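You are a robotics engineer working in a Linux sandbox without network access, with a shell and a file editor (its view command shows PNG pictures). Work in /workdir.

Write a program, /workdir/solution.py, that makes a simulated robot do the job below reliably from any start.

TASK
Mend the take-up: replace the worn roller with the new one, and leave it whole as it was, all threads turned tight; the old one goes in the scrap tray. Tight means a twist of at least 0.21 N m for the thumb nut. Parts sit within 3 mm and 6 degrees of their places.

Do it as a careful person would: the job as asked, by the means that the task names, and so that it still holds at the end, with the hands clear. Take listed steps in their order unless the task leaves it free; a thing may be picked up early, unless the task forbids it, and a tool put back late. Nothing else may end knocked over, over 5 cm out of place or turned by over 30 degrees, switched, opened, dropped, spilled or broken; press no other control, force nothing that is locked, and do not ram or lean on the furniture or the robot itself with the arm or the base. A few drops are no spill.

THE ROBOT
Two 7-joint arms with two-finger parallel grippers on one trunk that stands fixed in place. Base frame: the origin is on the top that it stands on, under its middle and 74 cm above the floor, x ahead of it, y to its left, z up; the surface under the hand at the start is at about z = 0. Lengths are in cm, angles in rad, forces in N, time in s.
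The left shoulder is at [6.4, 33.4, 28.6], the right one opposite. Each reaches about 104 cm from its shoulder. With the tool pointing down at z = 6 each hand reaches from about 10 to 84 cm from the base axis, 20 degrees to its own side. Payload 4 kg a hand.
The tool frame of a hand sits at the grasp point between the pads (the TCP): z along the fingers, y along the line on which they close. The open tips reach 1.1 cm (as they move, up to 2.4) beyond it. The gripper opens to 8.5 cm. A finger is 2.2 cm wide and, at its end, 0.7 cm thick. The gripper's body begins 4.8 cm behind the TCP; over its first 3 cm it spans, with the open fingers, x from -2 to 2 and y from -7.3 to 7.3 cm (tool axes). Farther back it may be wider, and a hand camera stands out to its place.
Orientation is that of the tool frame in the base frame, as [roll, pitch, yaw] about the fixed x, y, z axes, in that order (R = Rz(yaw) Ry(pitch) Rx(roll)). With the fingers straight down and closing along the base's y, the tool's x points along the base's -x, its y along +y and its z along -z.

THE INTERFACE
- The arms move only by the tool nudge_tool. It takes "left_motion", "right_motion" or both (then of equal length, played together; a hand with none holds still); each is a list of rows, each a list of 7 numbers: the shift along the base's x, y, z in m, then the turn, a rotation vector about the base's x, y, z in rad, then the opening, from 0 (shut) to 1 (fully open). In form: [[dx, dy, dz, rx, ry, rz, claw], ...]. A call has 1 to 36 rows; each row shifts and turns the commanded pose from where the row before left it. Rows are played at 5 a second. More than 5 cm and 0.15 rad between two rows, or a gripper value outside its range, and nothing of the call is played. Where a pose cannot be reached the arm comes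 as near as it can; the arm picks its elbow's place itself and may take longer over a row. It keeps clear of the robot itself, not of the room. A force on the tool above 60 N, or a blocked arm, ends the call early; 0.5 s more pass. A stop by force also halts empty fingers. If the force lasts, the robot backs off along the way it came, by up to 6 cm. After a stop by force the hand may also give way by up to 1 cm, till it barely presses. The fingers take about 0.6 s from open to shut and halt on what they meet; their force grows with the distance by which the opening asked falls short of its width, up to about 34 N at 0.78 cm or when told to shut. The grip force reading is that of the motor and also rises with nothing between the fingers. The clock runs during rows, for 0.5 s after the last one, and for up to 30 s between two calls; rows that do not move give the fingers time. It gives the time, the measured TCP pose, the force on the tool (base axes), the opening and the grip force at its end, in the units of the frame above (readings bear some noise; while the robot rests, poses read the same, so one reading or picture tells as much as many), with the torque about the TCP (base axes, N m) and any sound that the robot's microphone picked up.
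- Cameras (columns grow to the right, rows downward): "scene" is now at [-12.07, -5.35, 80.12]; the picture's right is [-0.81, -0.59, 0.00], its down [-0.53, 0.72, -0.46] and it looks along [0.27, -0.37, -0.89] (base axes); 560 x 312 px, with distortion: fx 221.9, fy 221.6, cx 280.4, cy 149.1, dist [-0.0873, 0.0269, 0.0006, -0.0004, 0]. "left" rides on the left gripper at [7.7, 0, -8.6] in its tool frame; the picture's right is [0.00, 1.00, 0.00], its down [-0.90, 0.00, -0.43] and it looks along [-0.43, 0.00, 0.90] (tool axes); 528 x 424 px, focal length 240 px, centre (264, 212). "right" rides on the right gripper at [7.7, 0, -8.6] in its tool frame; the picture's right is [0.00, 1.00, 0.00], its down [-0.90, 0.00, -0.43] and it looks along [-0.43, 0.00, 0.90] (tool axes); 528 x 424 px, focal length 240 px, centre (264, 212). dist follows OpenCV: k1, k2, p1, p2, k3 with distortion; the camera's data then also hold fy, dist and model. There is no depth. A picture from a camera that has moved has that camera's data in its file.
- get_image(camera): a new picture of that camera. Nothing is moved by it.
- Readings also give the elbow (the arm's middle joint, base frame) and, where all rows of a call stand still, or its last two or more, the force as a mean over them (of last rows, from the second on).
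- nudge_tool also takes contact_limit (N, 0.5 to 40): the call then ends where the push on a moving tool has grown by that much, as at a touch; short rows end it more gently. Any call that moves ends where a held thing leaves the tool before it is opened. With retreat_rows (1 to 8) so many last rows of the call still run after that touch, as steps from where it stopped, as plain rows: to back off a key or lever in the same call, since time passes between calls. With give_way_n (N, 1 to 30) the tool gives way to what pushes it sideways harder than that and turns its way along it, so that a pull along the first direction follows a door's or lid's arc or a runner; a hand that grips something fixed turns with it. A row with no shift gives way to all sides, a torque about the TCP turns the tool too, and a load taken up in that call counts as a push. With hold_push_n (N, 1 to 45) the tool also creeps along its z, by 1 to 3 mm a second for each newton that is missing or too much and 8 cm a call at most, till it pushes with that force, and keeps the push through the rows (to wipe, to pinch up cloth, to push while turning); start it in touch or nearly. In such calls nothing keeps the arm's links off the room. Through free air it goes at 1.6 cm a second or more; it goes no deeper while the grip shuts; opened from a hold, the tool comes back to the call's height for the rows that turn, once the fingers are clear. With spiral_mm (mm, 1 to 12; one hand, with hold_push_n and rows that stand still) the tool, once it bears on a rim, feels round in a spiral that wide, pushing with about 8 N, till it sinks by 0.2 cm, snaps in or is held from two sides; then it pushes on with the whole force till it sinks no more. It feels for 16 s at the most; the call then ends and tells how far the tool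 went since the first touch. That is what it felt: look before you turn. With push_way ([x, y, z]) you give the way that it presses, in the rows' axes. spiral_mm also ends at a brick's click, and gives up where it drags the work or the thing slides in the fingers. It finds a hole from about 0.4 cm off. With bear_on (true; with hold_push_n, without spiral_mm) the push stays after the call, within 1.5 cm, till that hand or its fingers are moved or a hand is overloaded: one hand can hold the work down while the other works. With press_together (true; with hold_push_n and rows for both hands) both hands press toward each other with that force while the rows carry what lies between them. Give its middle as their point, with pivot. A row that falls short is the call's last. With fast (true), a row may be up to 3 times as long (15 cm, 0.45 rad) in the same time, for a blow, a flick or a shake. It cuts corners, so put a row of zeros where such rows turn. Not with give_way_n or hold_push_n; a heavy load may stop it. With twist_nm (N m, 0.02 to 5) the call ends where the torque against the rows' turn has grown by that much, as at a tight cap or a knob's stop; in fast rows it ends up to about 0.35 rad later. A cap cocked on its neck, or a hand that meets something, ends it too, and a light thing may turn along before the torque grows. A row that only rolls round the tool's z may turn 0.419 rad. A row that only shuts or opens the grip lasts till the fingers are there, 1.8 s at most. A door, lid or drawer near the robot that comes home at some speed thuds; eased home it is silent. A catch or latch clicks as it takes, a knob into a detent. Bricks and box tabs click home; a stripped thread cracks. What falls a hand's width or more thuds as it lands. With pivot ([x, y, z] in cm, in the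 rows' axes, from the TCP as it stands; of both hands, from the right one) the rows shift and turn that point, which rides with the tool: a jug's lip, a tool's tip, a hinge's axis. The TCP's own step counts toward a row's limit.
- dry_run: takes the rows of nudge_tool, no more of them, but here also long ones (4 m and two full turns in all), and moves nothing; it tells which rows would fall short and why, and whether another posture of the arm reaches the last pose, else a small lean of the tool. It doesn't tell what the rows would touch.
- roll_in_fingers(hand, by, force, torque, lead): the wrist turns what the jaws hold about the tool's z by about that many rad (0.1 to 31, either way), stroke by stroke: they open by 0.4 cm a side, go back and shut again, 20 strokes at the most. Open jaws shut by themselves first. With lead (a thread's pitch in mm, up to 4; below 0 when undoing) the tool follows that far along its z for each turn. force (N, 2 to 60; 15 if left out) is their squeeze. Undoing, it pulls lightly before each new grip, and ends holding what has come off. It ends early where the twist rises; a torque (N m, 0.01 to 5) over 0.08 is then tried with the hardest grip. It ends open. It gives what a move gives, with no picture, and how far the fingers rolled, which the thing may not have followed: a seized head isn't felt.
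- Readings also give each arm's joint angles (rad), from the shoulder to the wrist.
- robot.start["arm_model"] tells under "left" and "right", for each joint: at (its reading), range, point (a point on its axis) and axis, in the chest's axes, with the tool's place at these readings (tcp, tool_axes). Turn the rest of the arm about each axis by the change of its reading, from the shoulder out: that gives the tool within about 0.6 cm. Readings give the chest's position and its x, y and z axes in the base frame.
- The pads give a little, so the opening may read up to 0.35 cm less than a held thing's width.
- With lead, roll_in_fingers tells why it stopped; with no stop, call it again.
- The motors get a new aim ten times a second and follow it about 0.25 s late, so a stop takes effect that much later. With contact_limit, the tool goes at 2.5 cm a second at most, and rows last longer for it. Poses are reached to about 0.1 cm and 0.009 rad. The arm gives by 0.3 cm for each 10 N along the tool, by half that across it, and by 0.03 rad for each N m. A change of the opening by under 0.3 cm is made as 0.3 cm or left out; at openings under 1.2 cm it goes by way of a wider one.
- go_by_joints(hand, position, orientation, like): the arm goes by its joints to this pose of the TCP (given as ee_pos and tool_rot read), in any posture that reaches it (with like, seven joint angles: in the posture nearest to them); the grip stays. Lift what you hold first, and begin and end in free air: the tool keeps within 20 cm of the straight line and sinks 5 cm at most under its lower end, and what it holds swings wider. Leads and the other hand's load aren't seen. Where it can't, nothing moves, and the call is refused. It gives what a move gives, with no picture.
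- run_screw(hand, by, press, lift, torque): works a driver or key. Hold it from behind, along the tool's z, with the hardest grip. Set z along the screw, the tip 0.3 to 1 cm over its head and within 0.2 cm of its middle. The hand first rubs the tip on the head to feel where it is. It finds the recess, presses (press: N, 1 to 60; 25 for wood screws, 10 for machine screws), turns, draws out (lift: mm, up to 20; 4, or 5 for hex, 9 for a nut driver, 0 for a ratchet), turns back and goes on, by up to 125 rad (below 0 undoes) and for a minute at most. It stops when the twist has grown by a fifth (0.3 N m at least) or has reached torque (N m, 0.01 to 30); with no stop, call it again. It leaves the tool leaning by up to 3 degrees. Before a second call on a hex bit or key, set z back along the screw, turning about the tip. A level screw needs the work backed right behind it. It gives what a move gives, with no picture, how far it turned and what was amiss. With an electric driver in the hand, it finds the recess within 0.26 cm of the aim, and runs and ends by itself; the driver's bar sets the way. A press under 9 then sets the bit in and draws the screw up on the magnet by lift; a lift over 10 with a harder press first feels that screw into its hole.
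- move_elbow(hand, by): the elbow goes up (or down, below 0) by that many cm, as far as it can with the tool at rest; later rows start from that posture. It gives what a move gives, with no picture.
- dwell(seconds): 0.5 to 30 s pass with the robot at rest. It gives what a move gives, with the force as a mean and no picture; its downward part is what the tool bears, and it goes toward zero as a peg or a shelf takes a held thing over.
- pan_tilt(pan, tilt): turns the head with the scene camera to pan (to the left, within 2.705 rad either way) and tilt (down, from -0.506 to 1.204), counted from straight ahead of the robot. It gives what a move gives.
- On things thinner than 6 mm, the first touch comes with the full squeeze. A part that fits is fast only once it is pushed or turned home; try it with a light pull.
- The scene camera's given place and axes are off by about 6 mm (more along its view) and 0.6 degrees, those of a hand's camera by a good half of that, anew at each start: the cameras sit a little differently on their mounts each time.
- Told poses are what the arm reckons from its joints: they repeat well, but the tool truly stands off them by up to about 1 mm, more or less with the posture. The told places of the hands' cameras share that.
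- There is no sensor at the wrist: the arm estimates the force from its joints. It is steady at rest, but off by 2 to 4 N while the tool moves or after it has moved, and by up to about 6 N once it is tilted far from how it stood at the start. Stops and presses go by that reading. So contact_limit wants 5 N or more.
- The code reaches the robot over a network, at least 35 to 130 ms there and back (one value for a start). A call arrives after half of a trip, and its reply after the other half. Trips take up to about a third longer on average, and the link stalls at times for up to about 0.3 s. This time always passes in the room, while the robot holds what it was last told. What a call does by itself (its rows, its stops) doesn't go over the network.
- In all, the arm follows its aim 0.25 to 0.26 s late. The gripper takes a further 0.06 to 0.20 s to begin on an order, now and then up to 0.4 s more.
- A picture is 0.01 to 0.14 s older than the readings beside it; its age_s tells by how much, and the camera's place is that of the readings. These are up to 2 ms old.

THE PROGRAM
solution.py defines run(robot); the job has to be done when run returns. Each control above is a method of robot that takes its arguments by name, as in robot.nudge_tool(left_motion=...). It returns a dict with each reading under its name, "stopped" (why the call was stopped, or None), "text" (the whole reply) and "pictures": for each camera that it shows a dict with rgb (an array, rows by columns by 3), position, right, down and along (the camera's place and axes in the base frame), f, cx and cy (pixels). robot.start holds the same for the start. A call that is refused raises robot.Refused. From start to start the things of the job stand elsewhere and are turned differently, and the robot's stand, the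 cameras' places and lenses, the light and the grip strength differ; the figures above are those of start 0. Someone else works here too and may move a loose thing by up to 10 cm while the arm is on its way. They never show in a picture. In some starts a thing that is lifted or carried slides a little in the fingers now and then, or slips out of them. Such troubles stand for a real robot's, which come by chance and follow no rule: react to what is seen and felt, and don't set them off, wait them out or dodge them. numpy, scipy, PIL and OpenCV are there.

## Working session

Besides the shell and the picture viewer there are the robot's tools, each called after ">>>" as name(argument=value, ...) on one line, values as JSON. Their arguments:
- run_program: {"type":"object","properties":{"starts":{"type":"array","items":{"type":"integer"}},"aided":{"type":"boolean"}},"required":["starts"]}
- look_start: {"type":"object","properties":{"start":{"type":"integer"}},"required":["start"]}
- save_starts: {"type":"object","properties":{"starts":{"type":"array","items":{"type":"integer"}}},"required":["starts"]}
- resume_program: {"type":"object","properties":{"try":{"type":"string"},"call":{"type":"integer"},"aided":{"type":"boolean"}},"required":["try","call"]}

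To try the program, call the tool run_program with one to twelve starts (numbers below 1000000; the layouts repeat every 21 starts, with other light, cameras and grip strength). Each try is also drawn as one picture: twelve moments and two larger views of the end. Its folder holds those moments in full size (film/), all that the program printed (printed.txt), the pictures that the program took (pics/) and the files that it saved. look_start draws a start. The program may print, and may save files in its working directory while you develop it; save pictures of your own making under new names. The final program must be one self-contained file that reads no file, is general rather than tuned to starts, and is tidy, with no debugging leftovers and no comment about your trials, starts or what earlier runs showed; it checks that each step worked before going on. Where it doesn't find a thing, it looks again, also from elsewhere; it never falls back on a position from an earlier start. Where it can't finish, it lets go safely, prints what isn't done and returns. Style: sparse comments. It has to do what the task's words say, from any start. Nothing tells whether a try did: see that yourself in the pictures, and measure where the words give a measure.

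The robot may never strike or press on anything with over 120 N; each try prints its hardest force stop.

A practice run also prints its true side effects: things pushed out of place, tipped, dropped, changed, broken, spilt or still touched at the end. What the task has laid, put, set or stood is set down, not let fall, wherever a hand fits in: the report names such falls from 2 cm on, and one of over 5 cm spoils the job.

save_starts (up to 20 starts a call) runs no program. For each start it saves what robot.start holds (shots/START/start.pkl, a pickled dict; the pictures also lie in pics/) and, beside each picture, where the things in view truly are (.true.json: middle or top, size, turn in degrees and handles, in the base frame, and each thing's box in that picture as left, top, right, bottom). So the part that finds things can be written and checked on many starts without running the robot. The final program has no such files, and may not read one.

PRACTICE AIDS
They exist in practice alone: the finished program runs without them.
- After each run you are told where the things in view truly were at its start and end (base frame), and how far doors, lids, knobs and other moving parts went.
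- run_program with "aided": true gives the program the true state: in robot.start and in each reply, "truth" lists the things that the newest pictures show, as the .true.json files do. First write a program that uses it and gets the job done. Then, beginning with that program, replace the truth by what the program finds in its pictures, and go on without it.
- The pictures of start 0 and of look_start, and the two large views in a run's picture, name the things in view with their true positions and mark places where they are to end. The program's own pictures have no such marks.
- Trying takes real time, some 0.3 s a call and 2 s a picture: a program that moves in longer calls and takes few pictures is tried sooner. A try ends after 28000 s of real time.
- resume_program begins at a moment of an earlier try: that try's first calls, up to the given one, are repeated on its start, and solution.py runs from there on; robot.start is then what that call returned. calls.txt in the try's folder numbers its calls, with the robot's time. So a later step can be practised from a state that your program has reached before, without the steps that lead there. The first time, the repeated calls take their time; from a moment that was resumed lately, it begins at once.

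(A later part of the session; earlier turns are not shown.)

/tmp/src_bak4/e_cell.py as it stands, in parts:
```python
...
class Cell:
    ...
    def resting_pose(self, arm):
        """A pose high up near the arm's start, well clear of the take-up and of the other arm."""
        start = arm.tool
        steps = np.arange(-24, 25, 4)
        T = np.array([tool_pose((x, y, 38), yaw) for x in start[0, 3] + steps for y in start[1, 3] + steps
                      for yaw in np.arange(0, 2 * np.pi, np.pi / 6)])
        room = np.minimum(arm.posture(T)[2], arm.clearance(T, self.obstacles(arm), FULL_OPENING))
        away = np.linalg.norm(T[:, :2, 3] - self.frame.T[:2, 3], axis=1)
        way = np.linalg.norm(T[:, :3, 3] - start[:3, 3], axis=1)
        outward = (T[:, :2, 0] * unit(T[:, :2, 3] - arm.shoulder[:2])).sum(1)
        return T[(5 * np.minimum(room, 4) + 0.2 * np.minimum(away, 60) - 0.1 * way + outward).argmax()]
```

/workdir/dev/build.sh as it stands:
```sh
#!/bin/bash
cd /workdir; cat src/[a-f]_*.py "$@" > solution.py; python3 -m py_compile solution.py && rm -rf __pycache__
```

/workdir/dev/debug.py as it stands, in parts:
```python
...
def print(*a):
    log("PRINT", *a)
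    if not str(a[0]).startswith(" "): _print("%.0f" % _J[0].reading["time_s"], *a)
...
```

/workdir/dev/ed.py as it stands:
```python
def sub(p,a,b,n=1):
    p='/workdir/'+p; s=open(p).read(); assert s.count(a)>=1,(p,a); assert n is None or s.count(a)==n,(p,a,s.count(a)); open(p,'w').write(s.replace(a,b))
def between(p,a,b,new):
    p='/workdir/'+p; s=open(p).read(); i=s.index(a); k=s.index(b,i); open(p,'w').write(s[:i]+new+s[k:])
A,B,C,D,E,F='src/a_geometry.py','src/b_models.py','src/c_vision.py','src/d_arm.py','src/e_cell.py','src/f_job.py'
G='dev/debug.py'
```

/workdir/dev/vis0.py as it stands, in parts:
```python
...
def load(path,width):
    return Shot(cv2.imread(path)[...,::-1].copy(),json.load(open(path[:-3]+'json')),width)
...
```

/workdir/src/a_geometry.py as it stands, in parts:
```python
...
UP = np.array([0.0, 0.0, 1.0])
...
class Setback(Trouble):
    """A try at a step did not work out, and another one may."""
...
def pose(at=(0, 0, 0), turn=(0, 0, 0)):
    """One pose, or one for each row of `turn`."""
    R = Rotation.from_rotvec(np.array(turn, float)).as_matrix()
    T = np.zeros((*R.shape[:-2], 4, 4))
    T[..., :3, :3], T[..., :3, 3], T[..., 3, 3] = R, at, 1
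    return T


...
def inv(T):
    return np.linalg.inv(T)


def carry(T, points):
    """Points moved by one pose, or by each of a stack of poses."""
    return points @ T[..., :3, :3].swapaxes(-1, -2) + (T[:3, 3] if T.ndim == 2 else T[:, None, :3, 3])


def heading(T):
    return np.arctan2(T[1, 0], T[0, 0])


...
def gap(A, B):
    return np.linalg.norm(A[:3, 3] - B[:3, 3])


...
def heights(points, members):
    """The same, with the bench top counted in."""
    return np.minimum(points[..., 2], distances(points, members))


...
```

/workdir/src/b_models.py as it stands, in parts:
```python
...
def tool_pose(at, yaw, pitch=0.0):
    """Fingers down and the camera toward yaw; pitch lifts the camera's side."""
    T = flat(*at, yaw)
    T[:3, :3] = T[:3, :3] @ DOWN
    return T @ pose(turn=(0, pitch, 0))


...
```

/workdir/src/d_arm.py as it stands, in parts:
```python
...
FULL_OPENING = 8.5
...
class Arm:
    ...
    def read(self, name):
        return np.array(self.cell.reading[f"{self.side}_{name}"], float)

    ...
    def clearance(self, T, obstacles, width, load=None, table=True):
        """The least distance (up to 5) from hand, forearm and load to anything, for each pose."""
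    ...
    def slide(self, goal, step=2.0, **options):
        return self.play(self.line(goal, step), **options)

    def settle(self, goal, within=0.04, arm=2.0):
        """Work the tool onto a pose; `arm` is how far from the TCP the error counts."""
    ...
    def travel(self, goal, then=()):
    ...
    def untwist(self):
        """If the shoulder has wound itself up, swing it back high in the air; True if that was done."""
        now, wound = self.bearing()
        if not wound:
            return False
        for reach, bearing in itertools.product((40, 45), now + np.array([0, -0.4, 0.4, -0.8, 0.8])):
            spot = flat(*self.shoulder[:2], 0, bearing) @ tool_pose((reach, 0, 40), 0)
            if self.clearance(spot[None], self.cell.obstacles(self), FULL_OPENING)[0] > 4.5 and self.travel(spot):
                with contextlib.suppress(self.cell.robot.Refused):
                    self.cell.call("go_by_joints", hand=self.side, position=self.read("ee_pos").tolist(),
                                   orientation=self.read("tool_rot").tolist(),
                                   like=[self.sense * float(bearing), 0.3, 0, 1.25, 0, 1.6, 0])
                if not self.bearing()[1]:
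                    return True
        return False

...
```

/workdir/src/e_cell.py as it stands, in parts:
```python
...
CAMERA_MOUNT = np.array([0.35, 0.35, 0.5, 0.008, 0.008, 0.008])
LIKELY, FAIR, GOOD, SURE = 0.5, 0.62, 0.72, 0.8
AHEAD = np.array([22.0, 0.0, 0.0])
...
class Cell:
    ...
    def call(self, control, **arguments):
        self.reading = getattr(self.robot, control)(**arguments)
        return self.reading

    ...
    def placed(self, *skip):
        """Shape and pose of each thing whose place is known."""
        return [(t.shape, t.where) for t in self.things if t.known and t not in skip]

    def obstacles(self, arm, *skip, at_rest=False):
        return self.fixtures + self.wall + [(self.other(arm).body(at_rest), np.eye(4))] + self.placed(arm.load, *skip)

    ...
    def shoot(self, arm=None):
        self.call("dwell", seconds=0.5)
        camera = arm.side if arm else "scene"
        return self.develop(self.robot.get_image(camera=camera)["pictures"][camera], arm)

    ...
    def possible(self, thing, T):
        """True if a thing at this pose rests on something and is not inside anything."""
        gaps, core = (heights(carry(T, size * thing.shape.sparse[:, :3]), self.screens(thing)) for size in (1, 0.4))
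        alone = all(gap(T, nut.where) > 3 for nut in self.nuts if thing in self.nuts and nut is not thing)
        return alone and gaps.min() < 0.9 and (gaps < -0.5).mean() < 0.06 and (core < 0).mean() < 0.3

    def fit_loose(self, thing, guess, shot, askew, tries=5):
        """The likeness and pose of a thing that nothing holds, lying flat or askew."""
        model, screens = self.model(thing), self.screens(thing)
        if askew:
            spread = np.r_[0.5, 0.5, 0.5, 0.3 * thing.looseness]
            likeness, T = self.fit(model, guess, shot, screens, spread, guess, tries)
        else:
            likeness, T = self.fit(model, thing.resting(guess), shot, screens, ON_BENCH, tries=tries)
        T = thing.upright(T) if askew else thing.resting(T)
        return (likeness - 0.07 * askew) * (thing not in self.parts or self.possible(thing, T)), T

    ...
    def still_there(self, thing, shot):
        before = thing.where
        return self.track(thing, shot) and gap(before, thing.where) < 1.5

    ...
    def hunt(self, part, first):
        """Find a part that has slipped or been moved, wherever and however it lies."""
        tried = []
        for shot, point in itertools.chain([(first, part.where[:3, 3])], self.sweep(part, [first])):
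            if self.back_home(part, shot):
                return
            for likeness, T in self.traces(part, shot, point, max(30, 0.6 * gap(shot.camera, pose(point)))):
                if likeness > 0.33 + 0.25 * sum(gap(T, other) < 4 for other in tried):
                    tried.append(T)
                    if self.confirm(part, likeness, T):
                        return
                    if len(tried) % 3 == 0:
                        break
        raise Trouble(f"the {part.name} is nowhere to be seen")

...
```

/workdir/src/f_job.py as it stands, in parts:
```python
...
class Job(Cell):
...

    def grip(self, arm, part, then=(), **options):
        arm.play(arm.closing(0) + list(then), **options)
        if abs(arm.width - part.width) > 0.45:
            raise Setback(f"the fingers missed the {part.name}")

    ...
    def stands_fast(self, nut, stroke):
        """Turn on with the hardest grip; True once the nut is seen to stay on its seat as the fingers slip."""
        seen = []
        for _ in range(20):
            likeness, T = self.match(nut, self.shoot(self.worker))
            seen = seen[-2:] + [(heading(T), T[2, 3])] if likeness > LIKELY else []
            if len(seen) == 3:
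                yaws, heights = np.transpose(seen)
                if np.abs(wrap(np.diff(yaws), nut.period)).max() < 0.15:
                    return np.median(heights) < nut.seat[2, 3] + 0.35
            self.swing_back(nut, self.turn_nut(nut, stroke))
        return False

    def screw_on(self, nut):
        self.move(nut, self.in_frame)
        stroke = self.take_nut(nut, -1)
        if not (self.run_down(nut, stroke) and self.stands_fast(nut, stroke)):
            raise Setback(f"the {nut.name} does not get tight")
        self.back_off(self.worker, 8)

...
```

View /tmp/m.png

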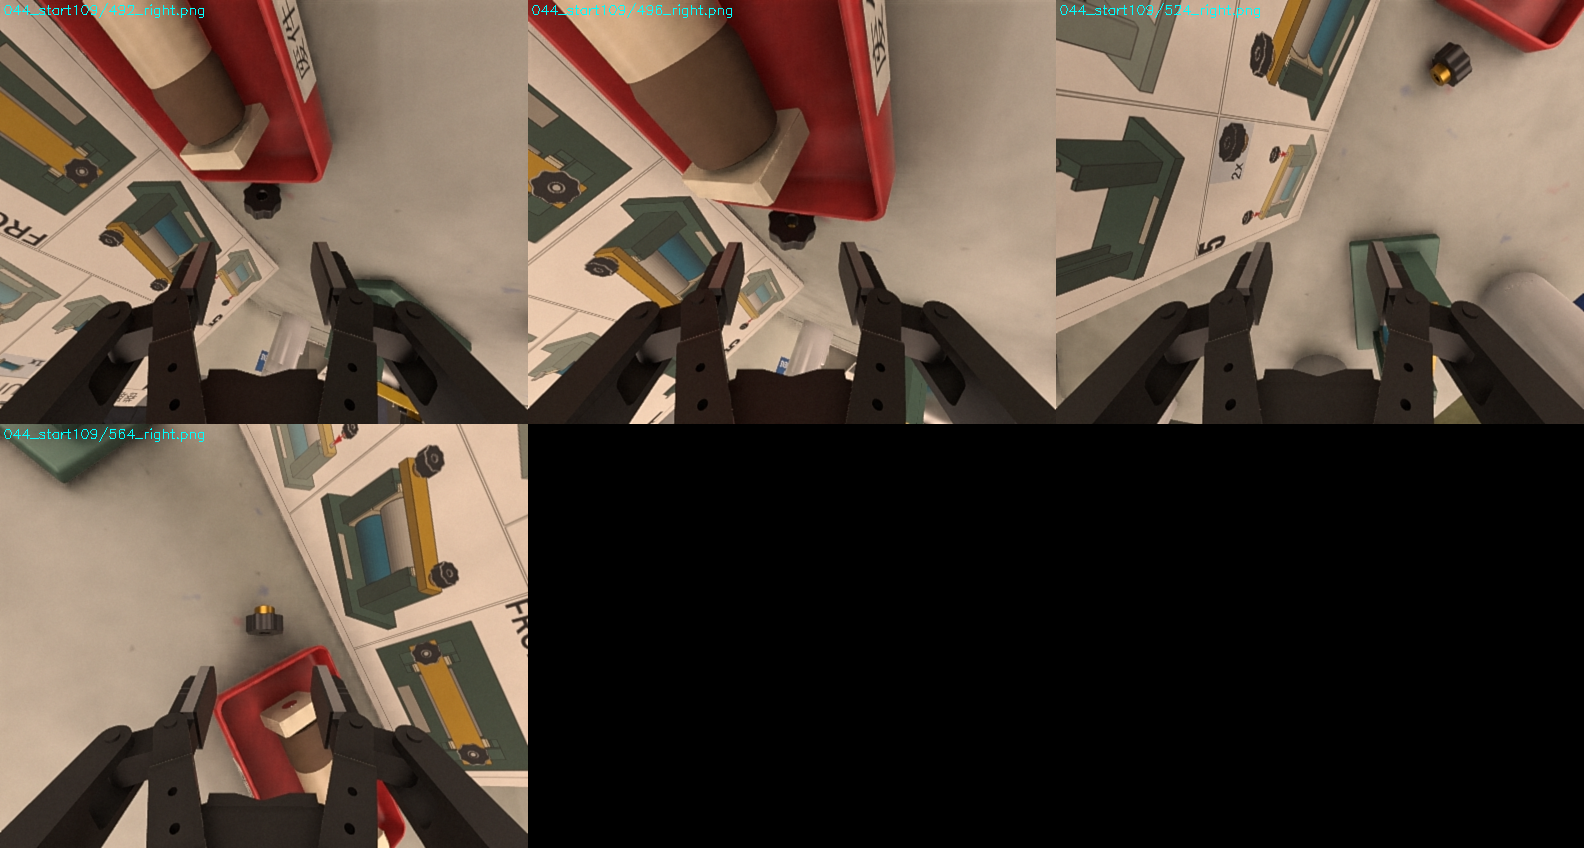

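```bash
cd /workdir; python3 - <<'E'
exec(open('dev/ed.py').read())
between(D,"        for reach, bearing in itertools.product((40, 45)","                with contextlib.suppress(self.cell.robot.Refused):\n                    self.cell.call(\"go_by",'''        for reach, bearing, outward in itertools.product((40, 45), now + np.array([0, -0.4, 0.4, -0.8, 0.8]), (0, 1)):
            x, y = self.shoulder[:2] + reach * np.array([np.cos(bearing), np.sin(bearing)])
            spot = tool_pose((x, y, 40), bearing if outward else heading(self.tool))
            if self.clearance(spot[None], self.cell.obstacles(self), FULL_OPENING)[0] > 4.5 and self.travel(spot):
''')
between(F,"        start = arm.tool\n        for distance in (3.5, 0):","    def grip(",'''        start = arm.tool
        for distance in (3.5, 0):
            shot = self.shoot(arm)
            seen = all(self.still_there(thing, shot) for thing in (part.holder, part) if thing)
            if seen:
                tool = part.where @ grasp
                arm.settle(tool @ pose(-gap(arm.tool, tool) * UP), 0.1)
                tool = tool @ pose(-distance * UP)
                arm.slide(tool, 0.45, contact_limit=7)
            if not seen or gap(arm.tool, tool) > 0.4:
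                arm.failed.append(start @ inv(back))
                arm.slide(start, 1.5)
                raise Setback(f"the fingers met something on their way to the {part.name}" if seen
                              else f"the {part.name} is not where it was")

''')
sub(E,"LIKELY, FAIR, GOOD, SURE = 0.5, 0.62, 0.72, 0.8","FAINT, LIKELY, FAIR, GOOD, SURE = 0.33, 0.5, 0.62, 0.72, 0.8")
sub(E,"if likeness > 0.33 + 0.25","if likeness > FAINT + 0.25")
sub(F,"if likeness > LIKELY else []","if likeness > FAINT else []")
sub(F,'''            raise Setback(f"the {nut.name} does not get tight")''','''            self.worker.failed.append(self.worker.tool)
            raise Setback(f"the {nut.name} does not get tight")''')
between(E,"        gaps, core = (heights(","    def fit_loose",'''        skin, core = (carry(T, size * thing.shape.sparse[:, :3]) for size in (1, 0.4))
        screens = self.screens(thing)
        return (all(gap(T, nut.where) > 3 for nut in self.nuts if thing in self.nuts and nut is not thing)
                and heights(skin, self.placed(thing, self.leaflet)).min() < 0.9
                and (heights(skin, screens) < -0.5).mean() < 0.06 and (heights(core, screens) < 0).mean() < 0.3)

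''')
E
awk 'length>120' src/*.py; grep -n "def possible" -A9 src/e_cell.py; dev/build.sh dev/debug.py
```

```text
153:    def possible(self, thing, T):
154-        """True if a thing at this pose rests on something and is not inside anything."""
155-        skin, core = (carry(T, size * thing.shape.sparse[:, :3]) for size in (1, 0.4))
156-        screens = self.screens(thing)
157-        return (all(gap(T, nut.where) > 3 for nut in self.nuts if thing in self.nuts and nut is not thing)
158-                and heights(skin, self.placed(thing, self.leaflet)).min() < 0.9
159-                and (heights(skin, screens) < -0.5).mean() < 0.06 and (heights(core, screens) < 0).mean() < 0.3)
160-
161-    def fit_loose(self, thing, guess, shot, askew, tries=5):
162-        """The likeness and pose of a thing that nothing holds, lying flat or askew."""
```

>>> save_starts(starts=[233,254,275,296,317,338,359,239,260,281,302,323,344,365,229,250,271,292,313,334])

```text
shots/233: start.pkl, pics/000_scene.true.json, pics/000_right.true.json, pics/000_left.true.json
shots/254: start.pkl, pics/000_scene.true.json, pics/000_right.true.json, pics/000_left.true.json
shots/275: start.pkl, pics/000_scene.true.json, pics/000_right.true.json, pics/000_left.true.json
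shots/296: start.pkl, pics/000_scene.true.json, pics/000_right.true.json, pics/000_left.true.json
shots/317: start.pkl, pics/000_scene.true.json, pics/000_right.true.json, pics/000_left.true.json
shots/338: start.pkl, pics/000_scene.true.json, pics/000_right.true.json, pics/000_left.true.json
shots/359: start.pkl, pics/000_scene.true.json, pics/000_right.true.json, pics/000_left.true.json
shots/239: start.pkl, pics/000_scene.true.json, pics/000_right.true.json, pics/000_left.true.json
shots/260: start.pkl, pics/000_scene.true.json, pics/000_right.true.json, pics/000_left.true.json
shots/281: start.pkl, pics/000_scene.true.json, pics/000_right.true.json, pics/000_left.true.json
shots/302: start.pkl, pics/000_scene.true.json, pics/000_right.true.json, pics/000_left.true.json
shots/323: start.pkl, pics/000_scene.true.json, pics/000_right.true.json, pics/000_left.true.json
shots/344: start.pkl, pics/000_scene.true.json, pics/000_right.true.json, pics/000_left.true.json
shots/365: start.pkl, pics/000_scene.true.json, pics/000_right.true.json, pics/000_left.true.json
shots/229: start.pkl, pics/000_scene.true.json, pics/000_right.true.json, pics/000_left.true.json
shots/250: start.pkl, pics/000_scene.true.json, pics/000_right.true.json, pics/000_left.true.json
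shots/271: start.pkl, pics/000_scene.true.json, pics/000_right.true.json, pics/000_left.true.json
shots/292: start.pkl, pics/000_scene.true.json, pics/000_right.true.json, pics/000_left.true.json
shots/313: start.pkl, pics/000_scene.true.json, pics/000_right.true.json, pics/000_left.true.json
shots/334: start.pkl, pics/000_scene.true.json, pics/000_right.true.json, pics/000_left.true.json
```

```bash
cd /workdir; python3 - <<'E'
import pickle,numpy as np
for s in [233, 254, 275, 296, 317, 338, 359, 239, 260, 281, 302, 323, 344, 365, 229, 250, 271, 292, 313, 334]:
    d=pickle.load(open(f'shots/{s}/start.pkl','rb'))
    print(s, s%21, 'L', np.round(d['left_ee_pos']).astype(int).tolist(), np.round(d['left_joint angles'],1).tolist(), 'R', np.round(d['right_ee_pos']).astype(int).tolist(), np.round(d['right_joint angles'],1).tolist())
E
```

```text
233 2 L [46, -3, 39] [0.8, 0.6, 0.1, 0.8, -0.1, 1.8, 2.5] R [34, -52, 41] [-0.4, 0.1, 0.3, 1.5, -0.0, 1.6, -2.5]
254 2 L [46, -5, 37] [0.7, 0.6, -0.2, 0.8, 0.1, 1.7, 2.3] R [42, -54, 32] [-0.0, 0.3, 0.6, 1.5, -0.2, 1.4, -2.4]
275 2 L [46, -1, 39] [0.6, 0.5, -0.2, 0.9, 0.1, 1.7, 2.4] R [45, -53, 32] [0.0, 0.3, 0.7, 1.5, -0.2, 1.4, -2.4]
296 2 L [46, 0, 39] [0.6, 0.5, -0.2, 0.9, 0.1, 1.7, 2.4] R [48, -50, 35] [0.2, 0.4, 0.9, 1.3, -0.3, 1.6, -2.5]
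317 2 L [46, -2, 37] [0.7, 0.5, 0.1, 0.9, -0.0, 1.7, 2.5] R [41, -42, 33] [0.9, 0.4, 1.6, 1.7, -0.4, 1.5, -2.4]
338 2 L [54, -7, 29] [0.7, 0.8, -0.0, 0.6, 0.0, 1.7, 2.4] R [40, -48, 42] [0.4, 0.2, 1.0, 1.4, -0.2, 1.7, -2.5]
359 2 L [54, -6, 29] [0.7, 0.8, -0.0, 0.7, 0.0, 1.6, 2.5] R [35, -45, 39] [-0.3, 0.0, 0.1, 1.6, -0.0, 1.6, -2.7]
239 8 L [41, 21, 33] [-0.1, 0.2, -0.5, 1.6, 0.1, 1.4, 2.7] R [37, -9, 37] [0.4, 0.2, -0.3, 1.4, 0.1, 1.5, 2.4]
260 8 L [34, 17, 37] [0.4, 0.0, -0.1, 1.6, 0.0, 1.5, 2.6] R [44, -14, 35] [0.0, 0.3, -0.7, 1.4, 0.2, 1.5, 2.5]
281 8 L [41, 21, 35] [-0.1, 0.2, -0.5, 1.6, 0.1, 1.4, 2.7] R [36, -10, 36] [0.3, 0.2, -0.4, 1.5, 0.1, 1.5, 2.4]
302 8 L [42, 18, 35] [-0.1, 0.3, -0.6, 1.5, 0.1, 1.4, 2.6] R [35, -13, 38] [0.2, 0.1, -0.5, 1.5, 0.1, 1.5, 2.5]
323 8 L [40, 23, 35] [-0.2, 0.1, -0.6, 1.6, 0.1, 1.4, 2.8] R [35, -13, 40] [0.2, 0.1, -0.4, 1.4, 0.1, 1.6, 2.5]
344 8 L [33, 18, 39] [0.5, -0.0, -0.0, 1.6, 0.0, 1.6, 2.6] R [44, -14, 36] [0.1, 0.3, -0.6, 1.4, 0.2, 1.5, 2.5]
365 8 L [41, 21, 32] [-0.1, 0.2, -0.5, 1.7, 0.1, 1.3, 2.7] R [42, -18, 37] [-0.4, 0.3, -1.0, 1.4, 0.3, 1.5, 2.5]
229 19 L [45, 55, 33] [-0.2, 0.3, 0.5, 1.4, -0.2, 1.4, -2.5] R [38, 3, 35] [0.9, 0.4, 0.0, 1.2, -0.0, 1.5, 2.3]
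250 19 L [51, 47, 31] [0.2, 0.5, 0.9, 1.4, -0.4, 1.5, -2.5] R [38, -2, 29] [0.7, 0.3, -0.0, 1.5, 0.0, 1.3, 2.4]
271 19 L [40, 48, 34] [0.1, 0.2, 0.6, 1.6, -0.1, 1.4, -2.6] R [37, 3, 33] [0.9, 0.4, 0.1, 1.2, -0.0, 1.5, 2.3]
292 19 L [33, 32, 38] [1.5, -0.4, 1.0, 1.7, 0.3, 1.6, 2.6] R [38, 3, 29] [0.9, 0.4, 0.0, 1.4, -0.0, 1.3, 2.3]
313 19 L [44, 45, 38] [0.6, 0.3, 1.2, 1.4, -0.3, 1.6, -2.5] R [37, 5, 36] [0.9, 0.4, 0.1, 1.1, -0.0, 1.6, 2.3]
334 19 L [39, 46, 34] [0.1, 0.1, 0.5, 1.7, -0.0, 1.4, -2.7] R [37, 5, 29] [0.9, 0.5, -0.0, 1.3, 0.0, 1.4, 2.3]
```

>>> run_program(starts=[128,218,292,317,313,365,250,239,359,344], aided=true)

```text
start 128: the program ran to its end; ended at 1278 s after 656 calls; force stops 0; side effects: none; picture: runs/046_start128/film.png
truly, at the start (base frame, cm): take-up frame middle [14.4, -8.2, 6.5], turned -74.0 degrees; new roller middle [2.3, -46.4, 2.1], turned -102.0 degrees; steel roller middle [14.4, -8.2, 7.9], turned -74.0 degrees; bridge bar middle [14.4, -8.2, 10.7], turned -74.0 degrees; thumb nut middle [12.3, -1.0, 12.4], turned -74.0 degrees; thumb nut middle [16.5, -15.4, 12.4], turned -74.0 degrees; worn roller middle [14.4, -8.2, 3.7], turned -74.0 degrees; scrap tray top [25.8, -51.0, 0.4], turned -90.0 degrees; take-up leaflet middle [49.6, -18.9, 13.3], turned -84.0 degrees; scrap tray middle [25.8, -51.0, 1.4], turned -90.0 degrees
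truly, at the end (base frame, cm): take-up frame middle [14.4, -8.2, 6.5], turned -73.0 degrees; new roller middle [14.3, -8.2, 3.7], turned -73.0 degrees; steel roller middle [14.4, -8.2, 7.9], turned -74.0 degrees; bridge bar middle [14.4, -8.2, 10.7], turned -73.0 degrees; thumb nut middle [12.2, -1.0, 12.4], turned -39.0 degrees; thumb nut middle [16.5, -15.4, 12.4], turned 122.0 degrees; worn roller middle [25.7, -51.0, 2.5], turned -91.0 degrees; scrap tray top [25.8, -51.0, 0.4], turned -90.0 degrees; take-up leaflet middle [49.6, -18.9, 13.3], turned -84.0 degrees; scrap tray middle [25.8, -51.0, 1.4], turned -90.0 degrees
468 Trying again: the steel roller slipped out of the fingers.
530 Trying again: the worn roller slipped out of the fingers.
651 Trying again: the new roller slipped out of the fingers.
750 Trying again: the new roller slipped out of the fingers.
1274 The take-up is mended.

start 218: the program ran to its end; ended at 947 s after 469 calls; force stops 0; side effects: none; picture: runs/046_start218/film.png
truly, at the start (base frame, cm): take-up frame middle [14.5, 6.1, 6.5], turned -72.0 degrees; new roller middle [4.9, -13.9, 2.1], turned -109.0 degrees; steel roller middle [14.5, 6.1, 7.9], turned -72.0 degrees; bridge bar middle [14.5, 6.1, 10.7], turned -72.0 degrees; thumb nut middle [12.2, 13.3, 12.4], turned -72.0 degrees; thumb nut middle [16.8, -1.0, 12.4], turned -72.0 degrees; worn roller middle [14.5, 6.1, 3.7], turned -72.0 degrees; scrap tray top [25.8, -31.0, 0.4], turned -90.0 degrees; take-up leaflet middle [52.1, -0.7, 13.3], turned -89.0 degrees; scrap tray middle [25.8, -31.0, 1.4], turned -90.0 degrees
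truly, at the end (base frame, cm): take-up frame middle [14.5, 6.1, 6.5], turned -72.0 degrees; new roller middle [14.6, 6.1, 3.7], turned -72.0 degrees; steel roller middle [14.6, 6.1, 7.9], turned -72.0 degrees; bridge bar middle [14.6, 6.0, 10.7], turned -72.0 degrees; thumb nut middle [12.2, 13.2, 12.4], turned -53.0 degrees; thumb nut middle [16.9, -1.0, 12.4], turned 38.0 degrees; worn roller middle [25.8, -31.1, 2.5], turned -90.0 degrees; scrap tray top [25.8, -31.0, 0.4], turned -90.0 degrees; scrap tray middle [25.8, -31.0, 1.4], turned -90.0 degrees; take-up leaflet middle [52.1, -0.7, 13.3], turned -89.0 degrees
940 The take-up is mended.

start 292: the program ran to its end; ended at 1080 s after 528 calls; force stops 0; side effects: none; picture: runs/046_start292/film.png
truly, at the start (base frame, cm): take-up frame middle [14.5, 13.8, 6.5], turned -75.0 degrees; new roller middle [3.0, -13.9, 2.1], turned -78.0 degrees; steel roller middle [14.5, 13.8, 7.9], turned -75.0 degrees; bridge bar middle [14.5, 13.8, 10.7], turned -75.0 degrees; thumb nut middle [12.5, 21.1, 12.4], turned -75.0 degrees; thumb nut middle [16.4, 6.6, 12.4], turned -75.0 degrees; worn roller middle [14.5, 13.8, 3.7], turned -75.0 degrees; scrap tray top [25.8, -31.0, 0.4], turned -90.0 degrees; take-up leaflet middle [49.3, -1.0, 13.3], turned -87.0 degrees
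truly, at the end (base frame, cm): take-up frame middle [14.4, 13.8, 6.5], turned -75.0 degrees; new roller middle [14.4, 13.9, 3.7], turned -74.0 degrees; steel roller middle [14.4, 13.8, 7.9], turned -74.0 degrees; bridge bar middle [14.3, 13.9, 10.7], turned -74.0 degrees; thumb nut middle [12.4, 21.1, 12.4], turned -127.0 degrees; thumb nut middle [16.4, 6.6, 12.4], turned 34.0 degrees; worn roller middle [25.9, -31.0, 2.5], turned 90.0 degrees; scrap tray top [25.8, -31.0, 0.4], turned -90.0 degrees; take-up leaflet middle [49.3, -1.0, 13.3], turned -87.0 degrees; scrap tray middle [25.8, -31.0, 1.4], turned -90.0 degrees
1074 The take-up is mended.

start 317: the program ran to its end; ended at 1150 s after 617 calls; force stops 0; side effects: none; picture: runs/046_start317/film.png
truly, at the start (base frame, cm): take-up frame middle [14.4, -8.2, 6.5], turned -74.0 degrees; new roller middle [2.3, -46.4, 2.1], turned -102.0 degrees; steel roller middle [14.4, -8.2, 7.9], turned -74.0 degrees; bridge bar middle [14.4, -8.2, 10.7], turned -74.0 degrees; thumb nut middle [12.3, -1.0, 12.4], turned -74.0 degrees; thumb nut middle [16.5, -15.4, 12.4], turned -74.0 degrees; worn roller middle [14.4, -8.2, 3.7], turned -74.0 degrees; scrap tray top [25.8, -51.0, 0.4], turned -90.0 degrees; take-up leaflet middle [49.6, -18.9, 13.3], turned -84.0 degrees; scrap tray middle [25.8, -51.0, 1.4], turned -90.0 degrees
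truly, at the end (base frame, cm): take-up frame middle [14.4, -8.2, 6.5], turned -74.0 degrees; new roller middle [14.4, -8.2, 3.7], turned -74.0 degrees; steel roller middle [14.4, -8.3, 7.9], turned -73.0 degrees; bridge bar middle [14.4, -8.2, 10.7], turned -74.0 degrees; thumb nut middle [12.3, -1.0, 12.4], turned -71.0 degrees; thumb nut middle [16.6, -15.4, 12.4], turned -57.0 degrees; worn roller middle [25.8, -50.9, 2.5], turned -90.0 degrees; scrap tray top [25.8, -51.0, 0.4], turned -90.0 degrees; take-up leaflet middle [49.6, -18.9, 13.3], turned -84.0 degrees; scrap tray middle [25.8, -51.0, 1.4], turned -90.0 degrees
434 Trying again: the steel roller slipped out of the fingers.
446 Trying again: the steel roller is not where it was.
738 Trying again: the bridge bar slipped out of the fingers.
1145 The take-up is mended.

start 313: the program ran to its end; ended at 1002 s after 528 calls; force stops 0; side effects: none; picture: runs/046_start313/film.png
truly, at the start (base frame, cm): take-up frame middle [14.5, 13.8, 6.5], turned -75.0 degrees; new roller middle [3.0, -13.9, 2.1], turned -78.0 degrees; steel roller middle [14.5, 13.8, 7.9], turned -75.0 degrees; bridge bar middle [14.5, 13.8, 10.7], turned -75.0 degrees; thumb nut middle [12.5, 21.1, 12.4], turned -75.0 degrees; thumb nut middle [16.4, 6.6, 12.4], turned -75.0 degrees; worn roller middle [14.5, 13.8, 3.7], turned -75.0 degrees; scrap tray top [25.8, -31.0, 0.4], turned -90.0 degrees; take-up leaflet middle [49.3, -1.0, 13.3], turned -87.0 degrees
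truly, at the end (base frame, cm): take-up frame middle [14.5, 13.8, 6.5], turned -75.0 degrees; new roller middle [14.4, 13.8, 3.7], turned -75.0 degrees; steel roller middle [14.4, 13.8, 7.9], turned -75.0 degrees; bridge bar middle [14.5, 13.8, 10.7], turned -75.0 degrees; thumb nut middle [12.5, 21.1, 12.4], turned -132.0 degrees; thumb nut middle [16.4, 6.6, 12.4], turned 34.0 degrees; worn roller middle [25.9, -31.0, 2.5], turned 90.0 degrees; scrap tray top [25.8, -31.0, 0.4], turned -90.0 degrees; take-up leaflet middle [49.3, -1.0, 13.3], turned -87.0 degrees
391 Trying again: the bridge bar slipped out of the fingers.
997 The take-up is mended.

start 365: the program ran to its end; ended at 1021 s after 498 calls; force stops 0; side effects: none; picture: runs/046_start365/film.png
truly, at the start (base frame, cm): take-up frame middle [14.5, 6.1, 6.5], turned -72.0 degrees; new roller middle [4.9, -13.9, 2.1], turned -109.0 degrees; steel roller middle [14.5, 6.1, 7.9], turned -72.0 degrees; bridge bar middle [14.5, 6.1, 10.7], turned -72.0 degrees; thumb nut middle [12.2, 13.3, 12.4], turned -72.0 degrees; thumb nut middle [16.8, -1.0, 12.4], turned -72.0 degrees; worn roller middle [14.5, 6.1, 3.7], turned -72.0 degrees; scrap tray top [25.8, -31.0, 0.4], turned -90.0 degrees; take-up leaflet middle [52.1, -0.7, 13.3], turned -89.0 degrees; scrap tray middle [25.8, -31.0, 1.4], turned -90.0 degrees
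truly, at the end (base frame, cm): take-up frame middle [14.6, 6.1, 6.5], turned -72.0 degrees; new roller middle [14.6, 6.1, 3.7], turned -72.0 degrees; steel roller middle [14.5, 6.1, 7.9], turned -72.0 degrees; bridge bar middle [14.5, 6.1, 10.7], turned -72.0 degrees; thumb nut middle [12.2, 13.2, 12.4], turned 33.0 degrees; thumb nut middle [16.9, -1.0, 12.4], turned 33.0 degrees; worn roller middle [25.8, -31.0, 2.5], turned -90.0 degrees; scrap tray top [25.8, -31.0, 0.4], turned -90.0 degrees
1014 The take-up is mended.

start 250: the program ran to its end; ended at 1087 s after 572 calls; force stops 0; side effects: none; picture: runs/046_start250/film.png
truly, at the start (base frame, cm): take-up frame middle [14.5, 13.8, 6.5], turned -75.0 degrees; new roller middle [3.0, -13.9, 2.1], turned -78.0 degrees; steel roller middle [14.5, 13.8, 7.9], turned -75.0 degrees; bridge bar middle [14.5, 13.8, 10.7], turned -75.0 degrees; thumb nut middle [12.5, 21.1, 12.4], turned -75.0 degrees; thumb nut middle [16.4, 6.6, 12.4], turned -75.0 degrees; worn roller middle [14.5, 13.8, 3.7], turned -75.0 degrees; scrap tray top [25.8, -31.0, 0.4], turned -90.0 degrees; take-up leaflet middle [49.3, -1.0, 13.3], turned -87.0 degrees; scrap tray middle [25.8, -31.0, 1.4], turned -90.0 degrees
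truly, at the end (base frame, cm): take-up frame middle [14.4, 13.8, 6.5], turned -75.0 degrees; new roller middle [14.4, 13.9, 3.7], turned -75.0 degrees; steel roller middle [14.4, 13.9, 7.9], turned -75.0 degrees; bridge bar middle [14.4, 13.9, 10.7], turned -76.0 degrees; thumb nut middle [12.5, 21.1, 12.4], turned 38.0 degrees; thumb nut middle [16.3, 6.6, 12.4], turned -67.0 degrees; worn roller middle [25.9, -31.1, 2.5], turned 90.0 degrees; scrap tray top [25.8, -31.0, 0.4], turned -90.0 degrees; take-up leaflet middle [49.3, -1.0, 13.3], turned -87.0 degrees; scrap tray middle [25.8, -31.0, 1.4], turned -90.0 degrees
370 Trying again: the second thumb nut slipped out of the fingers.
1082 The take-up is mended.

start 239: the program ran to its end; ended at 1021 s after 509 calls; force stops 0; side effects: none; picture: runs/046_start239/film.png
truly, at the start (base frame, cm): take-up frame middle [14.5, 6.1, 6.5], turned -72.0 degrees; new roller middle [4.9, -13.9, 2.1], turned -109.0 degrees; steel roller middle [14.5, 6.1, 7.9], turned -72.0 degrees; bridge bar middle [14.5, 6.1, 10.7], turned -72.0 degrees; thumb nut middle [12.2, 13.2, 12.4], turned -72.0 degrees; thumb nut middle [16.8, -1.0, 12.4], turned -72.0 degrees; worn roller middle [14.5, 6.1, 3.7], turned -72.0 degrees; scrap tray top [25.8, -31.0, 0.4], turned -90.0 degrees; take-up leaflet middle [52.1, -0.7, 13.3], turned -89.0 degrees; scrap tray middle [25.8, -31.0, 1.4], turned -90.0 degrees
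truly, at the end (base frame, cm): take-up frame middle [14.5, 6.1, 6.5], turned -73.0 degrees; new roller middle [14.4, 6.1, 3.7], turned -73.0 degrees; steel roller middle [14.5, 6.0, 7.9], turned -72.0 degrees; bridge bar middle [14.5, 6.0, 10.7], turned -73.0 degrees; thumb nut middle [12.2, 13.2, 12.4], turned 28.0 degrees; thumb nut middle [16.7, -1.1, 12.4], turned -58.0 degrees; worn roller middle [25.8, -31.0, 2.5], turned -90.0 degrees; scrap tray top [25.8, -31.0, 0.4], turned -90.0 degrees; take-up leaflet middle [52.1, -0.7, 13.3], turned -89.0 degrees; scrap tray middle [25.8, -31.0, 1.4], turned -90.0 degrees
514 Trying again: the new roller is not where it was.
1014 The take-up is mended.

start 359: the program ran to its end; ended at 1099 s after 551 calls; force stops 0; side effects: none; picture: runs/046_start359/film.png
truly, at the start (base frame, cm): take-up frame middle [14.4, -8.2, 6.5], turned -74.0 degrees; new roller middle [2.3, -46.4, 2.1], turned -102.0 degrees; steel roller middle [14.4, -8.2, 7.9], turned -74.0 degrees; bridge bar middle [14.4, -8.2, 10.7], turned -74.0 degrees; thumb nut middle [12.3, -1.0, 12.4], turned -74.0 degrees; thumb nut middle [16.5, -15.4, 12.4], turned -74.0 degrees; worn roller middle [14.4, -8.2, 3.7], turned -74.0 degrees; scrap tray top [25.8, -51.0, 0.4], turned -90.0 degrees; take-up leaflet middle [49.6, -18.9, 13.3], turned -84.0 degrees; scrap tray middle [25.8, -51.0, 1.4], turned -90.0 degrees
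truly, at the end (base frame, cm): take-up frame middle [14.4, -8.2, 6.5], turned -74.0 degrees; new roller middle [14.5, -8.2, 3.7], turned -73.0 degrees; steel roller middle [14.5, -8.3, 7.9], turned -73.0 degrees; bridge bar middle [14.4, -8.2, 10.7], turned -73.0 degrees; thumb nut middle [12.3, -1.0, 12.4], turned -33.0 degrees; thumb nut middle [16.6, -15.4, 12.4], turned -146.0 degrees; worn roller middle [25.8, -51.1, 2.5], turned -90.0 degrees; scrap tray top [25.8, -51.0, 0.4], turned -90.0 degrees; scrap tray middle [25.8, -51.0, 1.4], turned -90.0 degrees
1094 The take-up is mended.

start 344: the program ran to its end; ended at 1036 s after 491 calls; force stops 0; side effects: none; picture: runs/046_start344/film.png
truly, at the start (base frame, cm): take-up frame middle [14.5, 6.1, 6.5], turned -72.0 degrees; new roller middle [4.9, -13.9, 2.1], turned -109.0 degrees; steel roller middle [14.5, 6.1, 7.9], turned -72.0 degrees; bridge bar middle [14.5, 6.1, 10.7], turned -72.0 degrees; thumb nut middle [12.2, 13.2, 12.4], turned -72.0 degrees; thumb nut middle [16.8, -1.0, 12.4], turned -72.0 degrees; worn roller middle [14.5, 6.1, 3.7], turned -72.0 degrees; scrap tray top [25.8, -31.0, 0.4], turned -90.0 degrees; take-up leaflet middle [52.1, -0.7, 13.3], turned -89.0 degrees; scrap tray middle [25.8, -31.0, 1.4], turned -90.0 degrees
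truly, at the end (base frame, cm): take-up frame middle [14.4, 6.0, 6.5], turned -73.0 degrees; new roller middle [14.4, 6.1, 3.7], turned -72.0 degrees; steel roller middle [14.4, 6.0, 7.9], turned -73.0 degrees; bridge bar middle [14.4, 6.0, 10.7], turned -73.0 degrees; thumb nut middle [12.2, 13.2, 12.4], turned 36.0 degrees; thumb nut middle [16.7, -1.1, 12.4], turned 15.0 degrees; worn roller middle [25.9, -31.0, 2.5], turned -90.0 degrees; scrap tray top [25.8, -31.0, 0.4], turned -90.0 degrees
503 Trying again: the new roller slipped out of the fingers.
1027 The take-up is mended.
```

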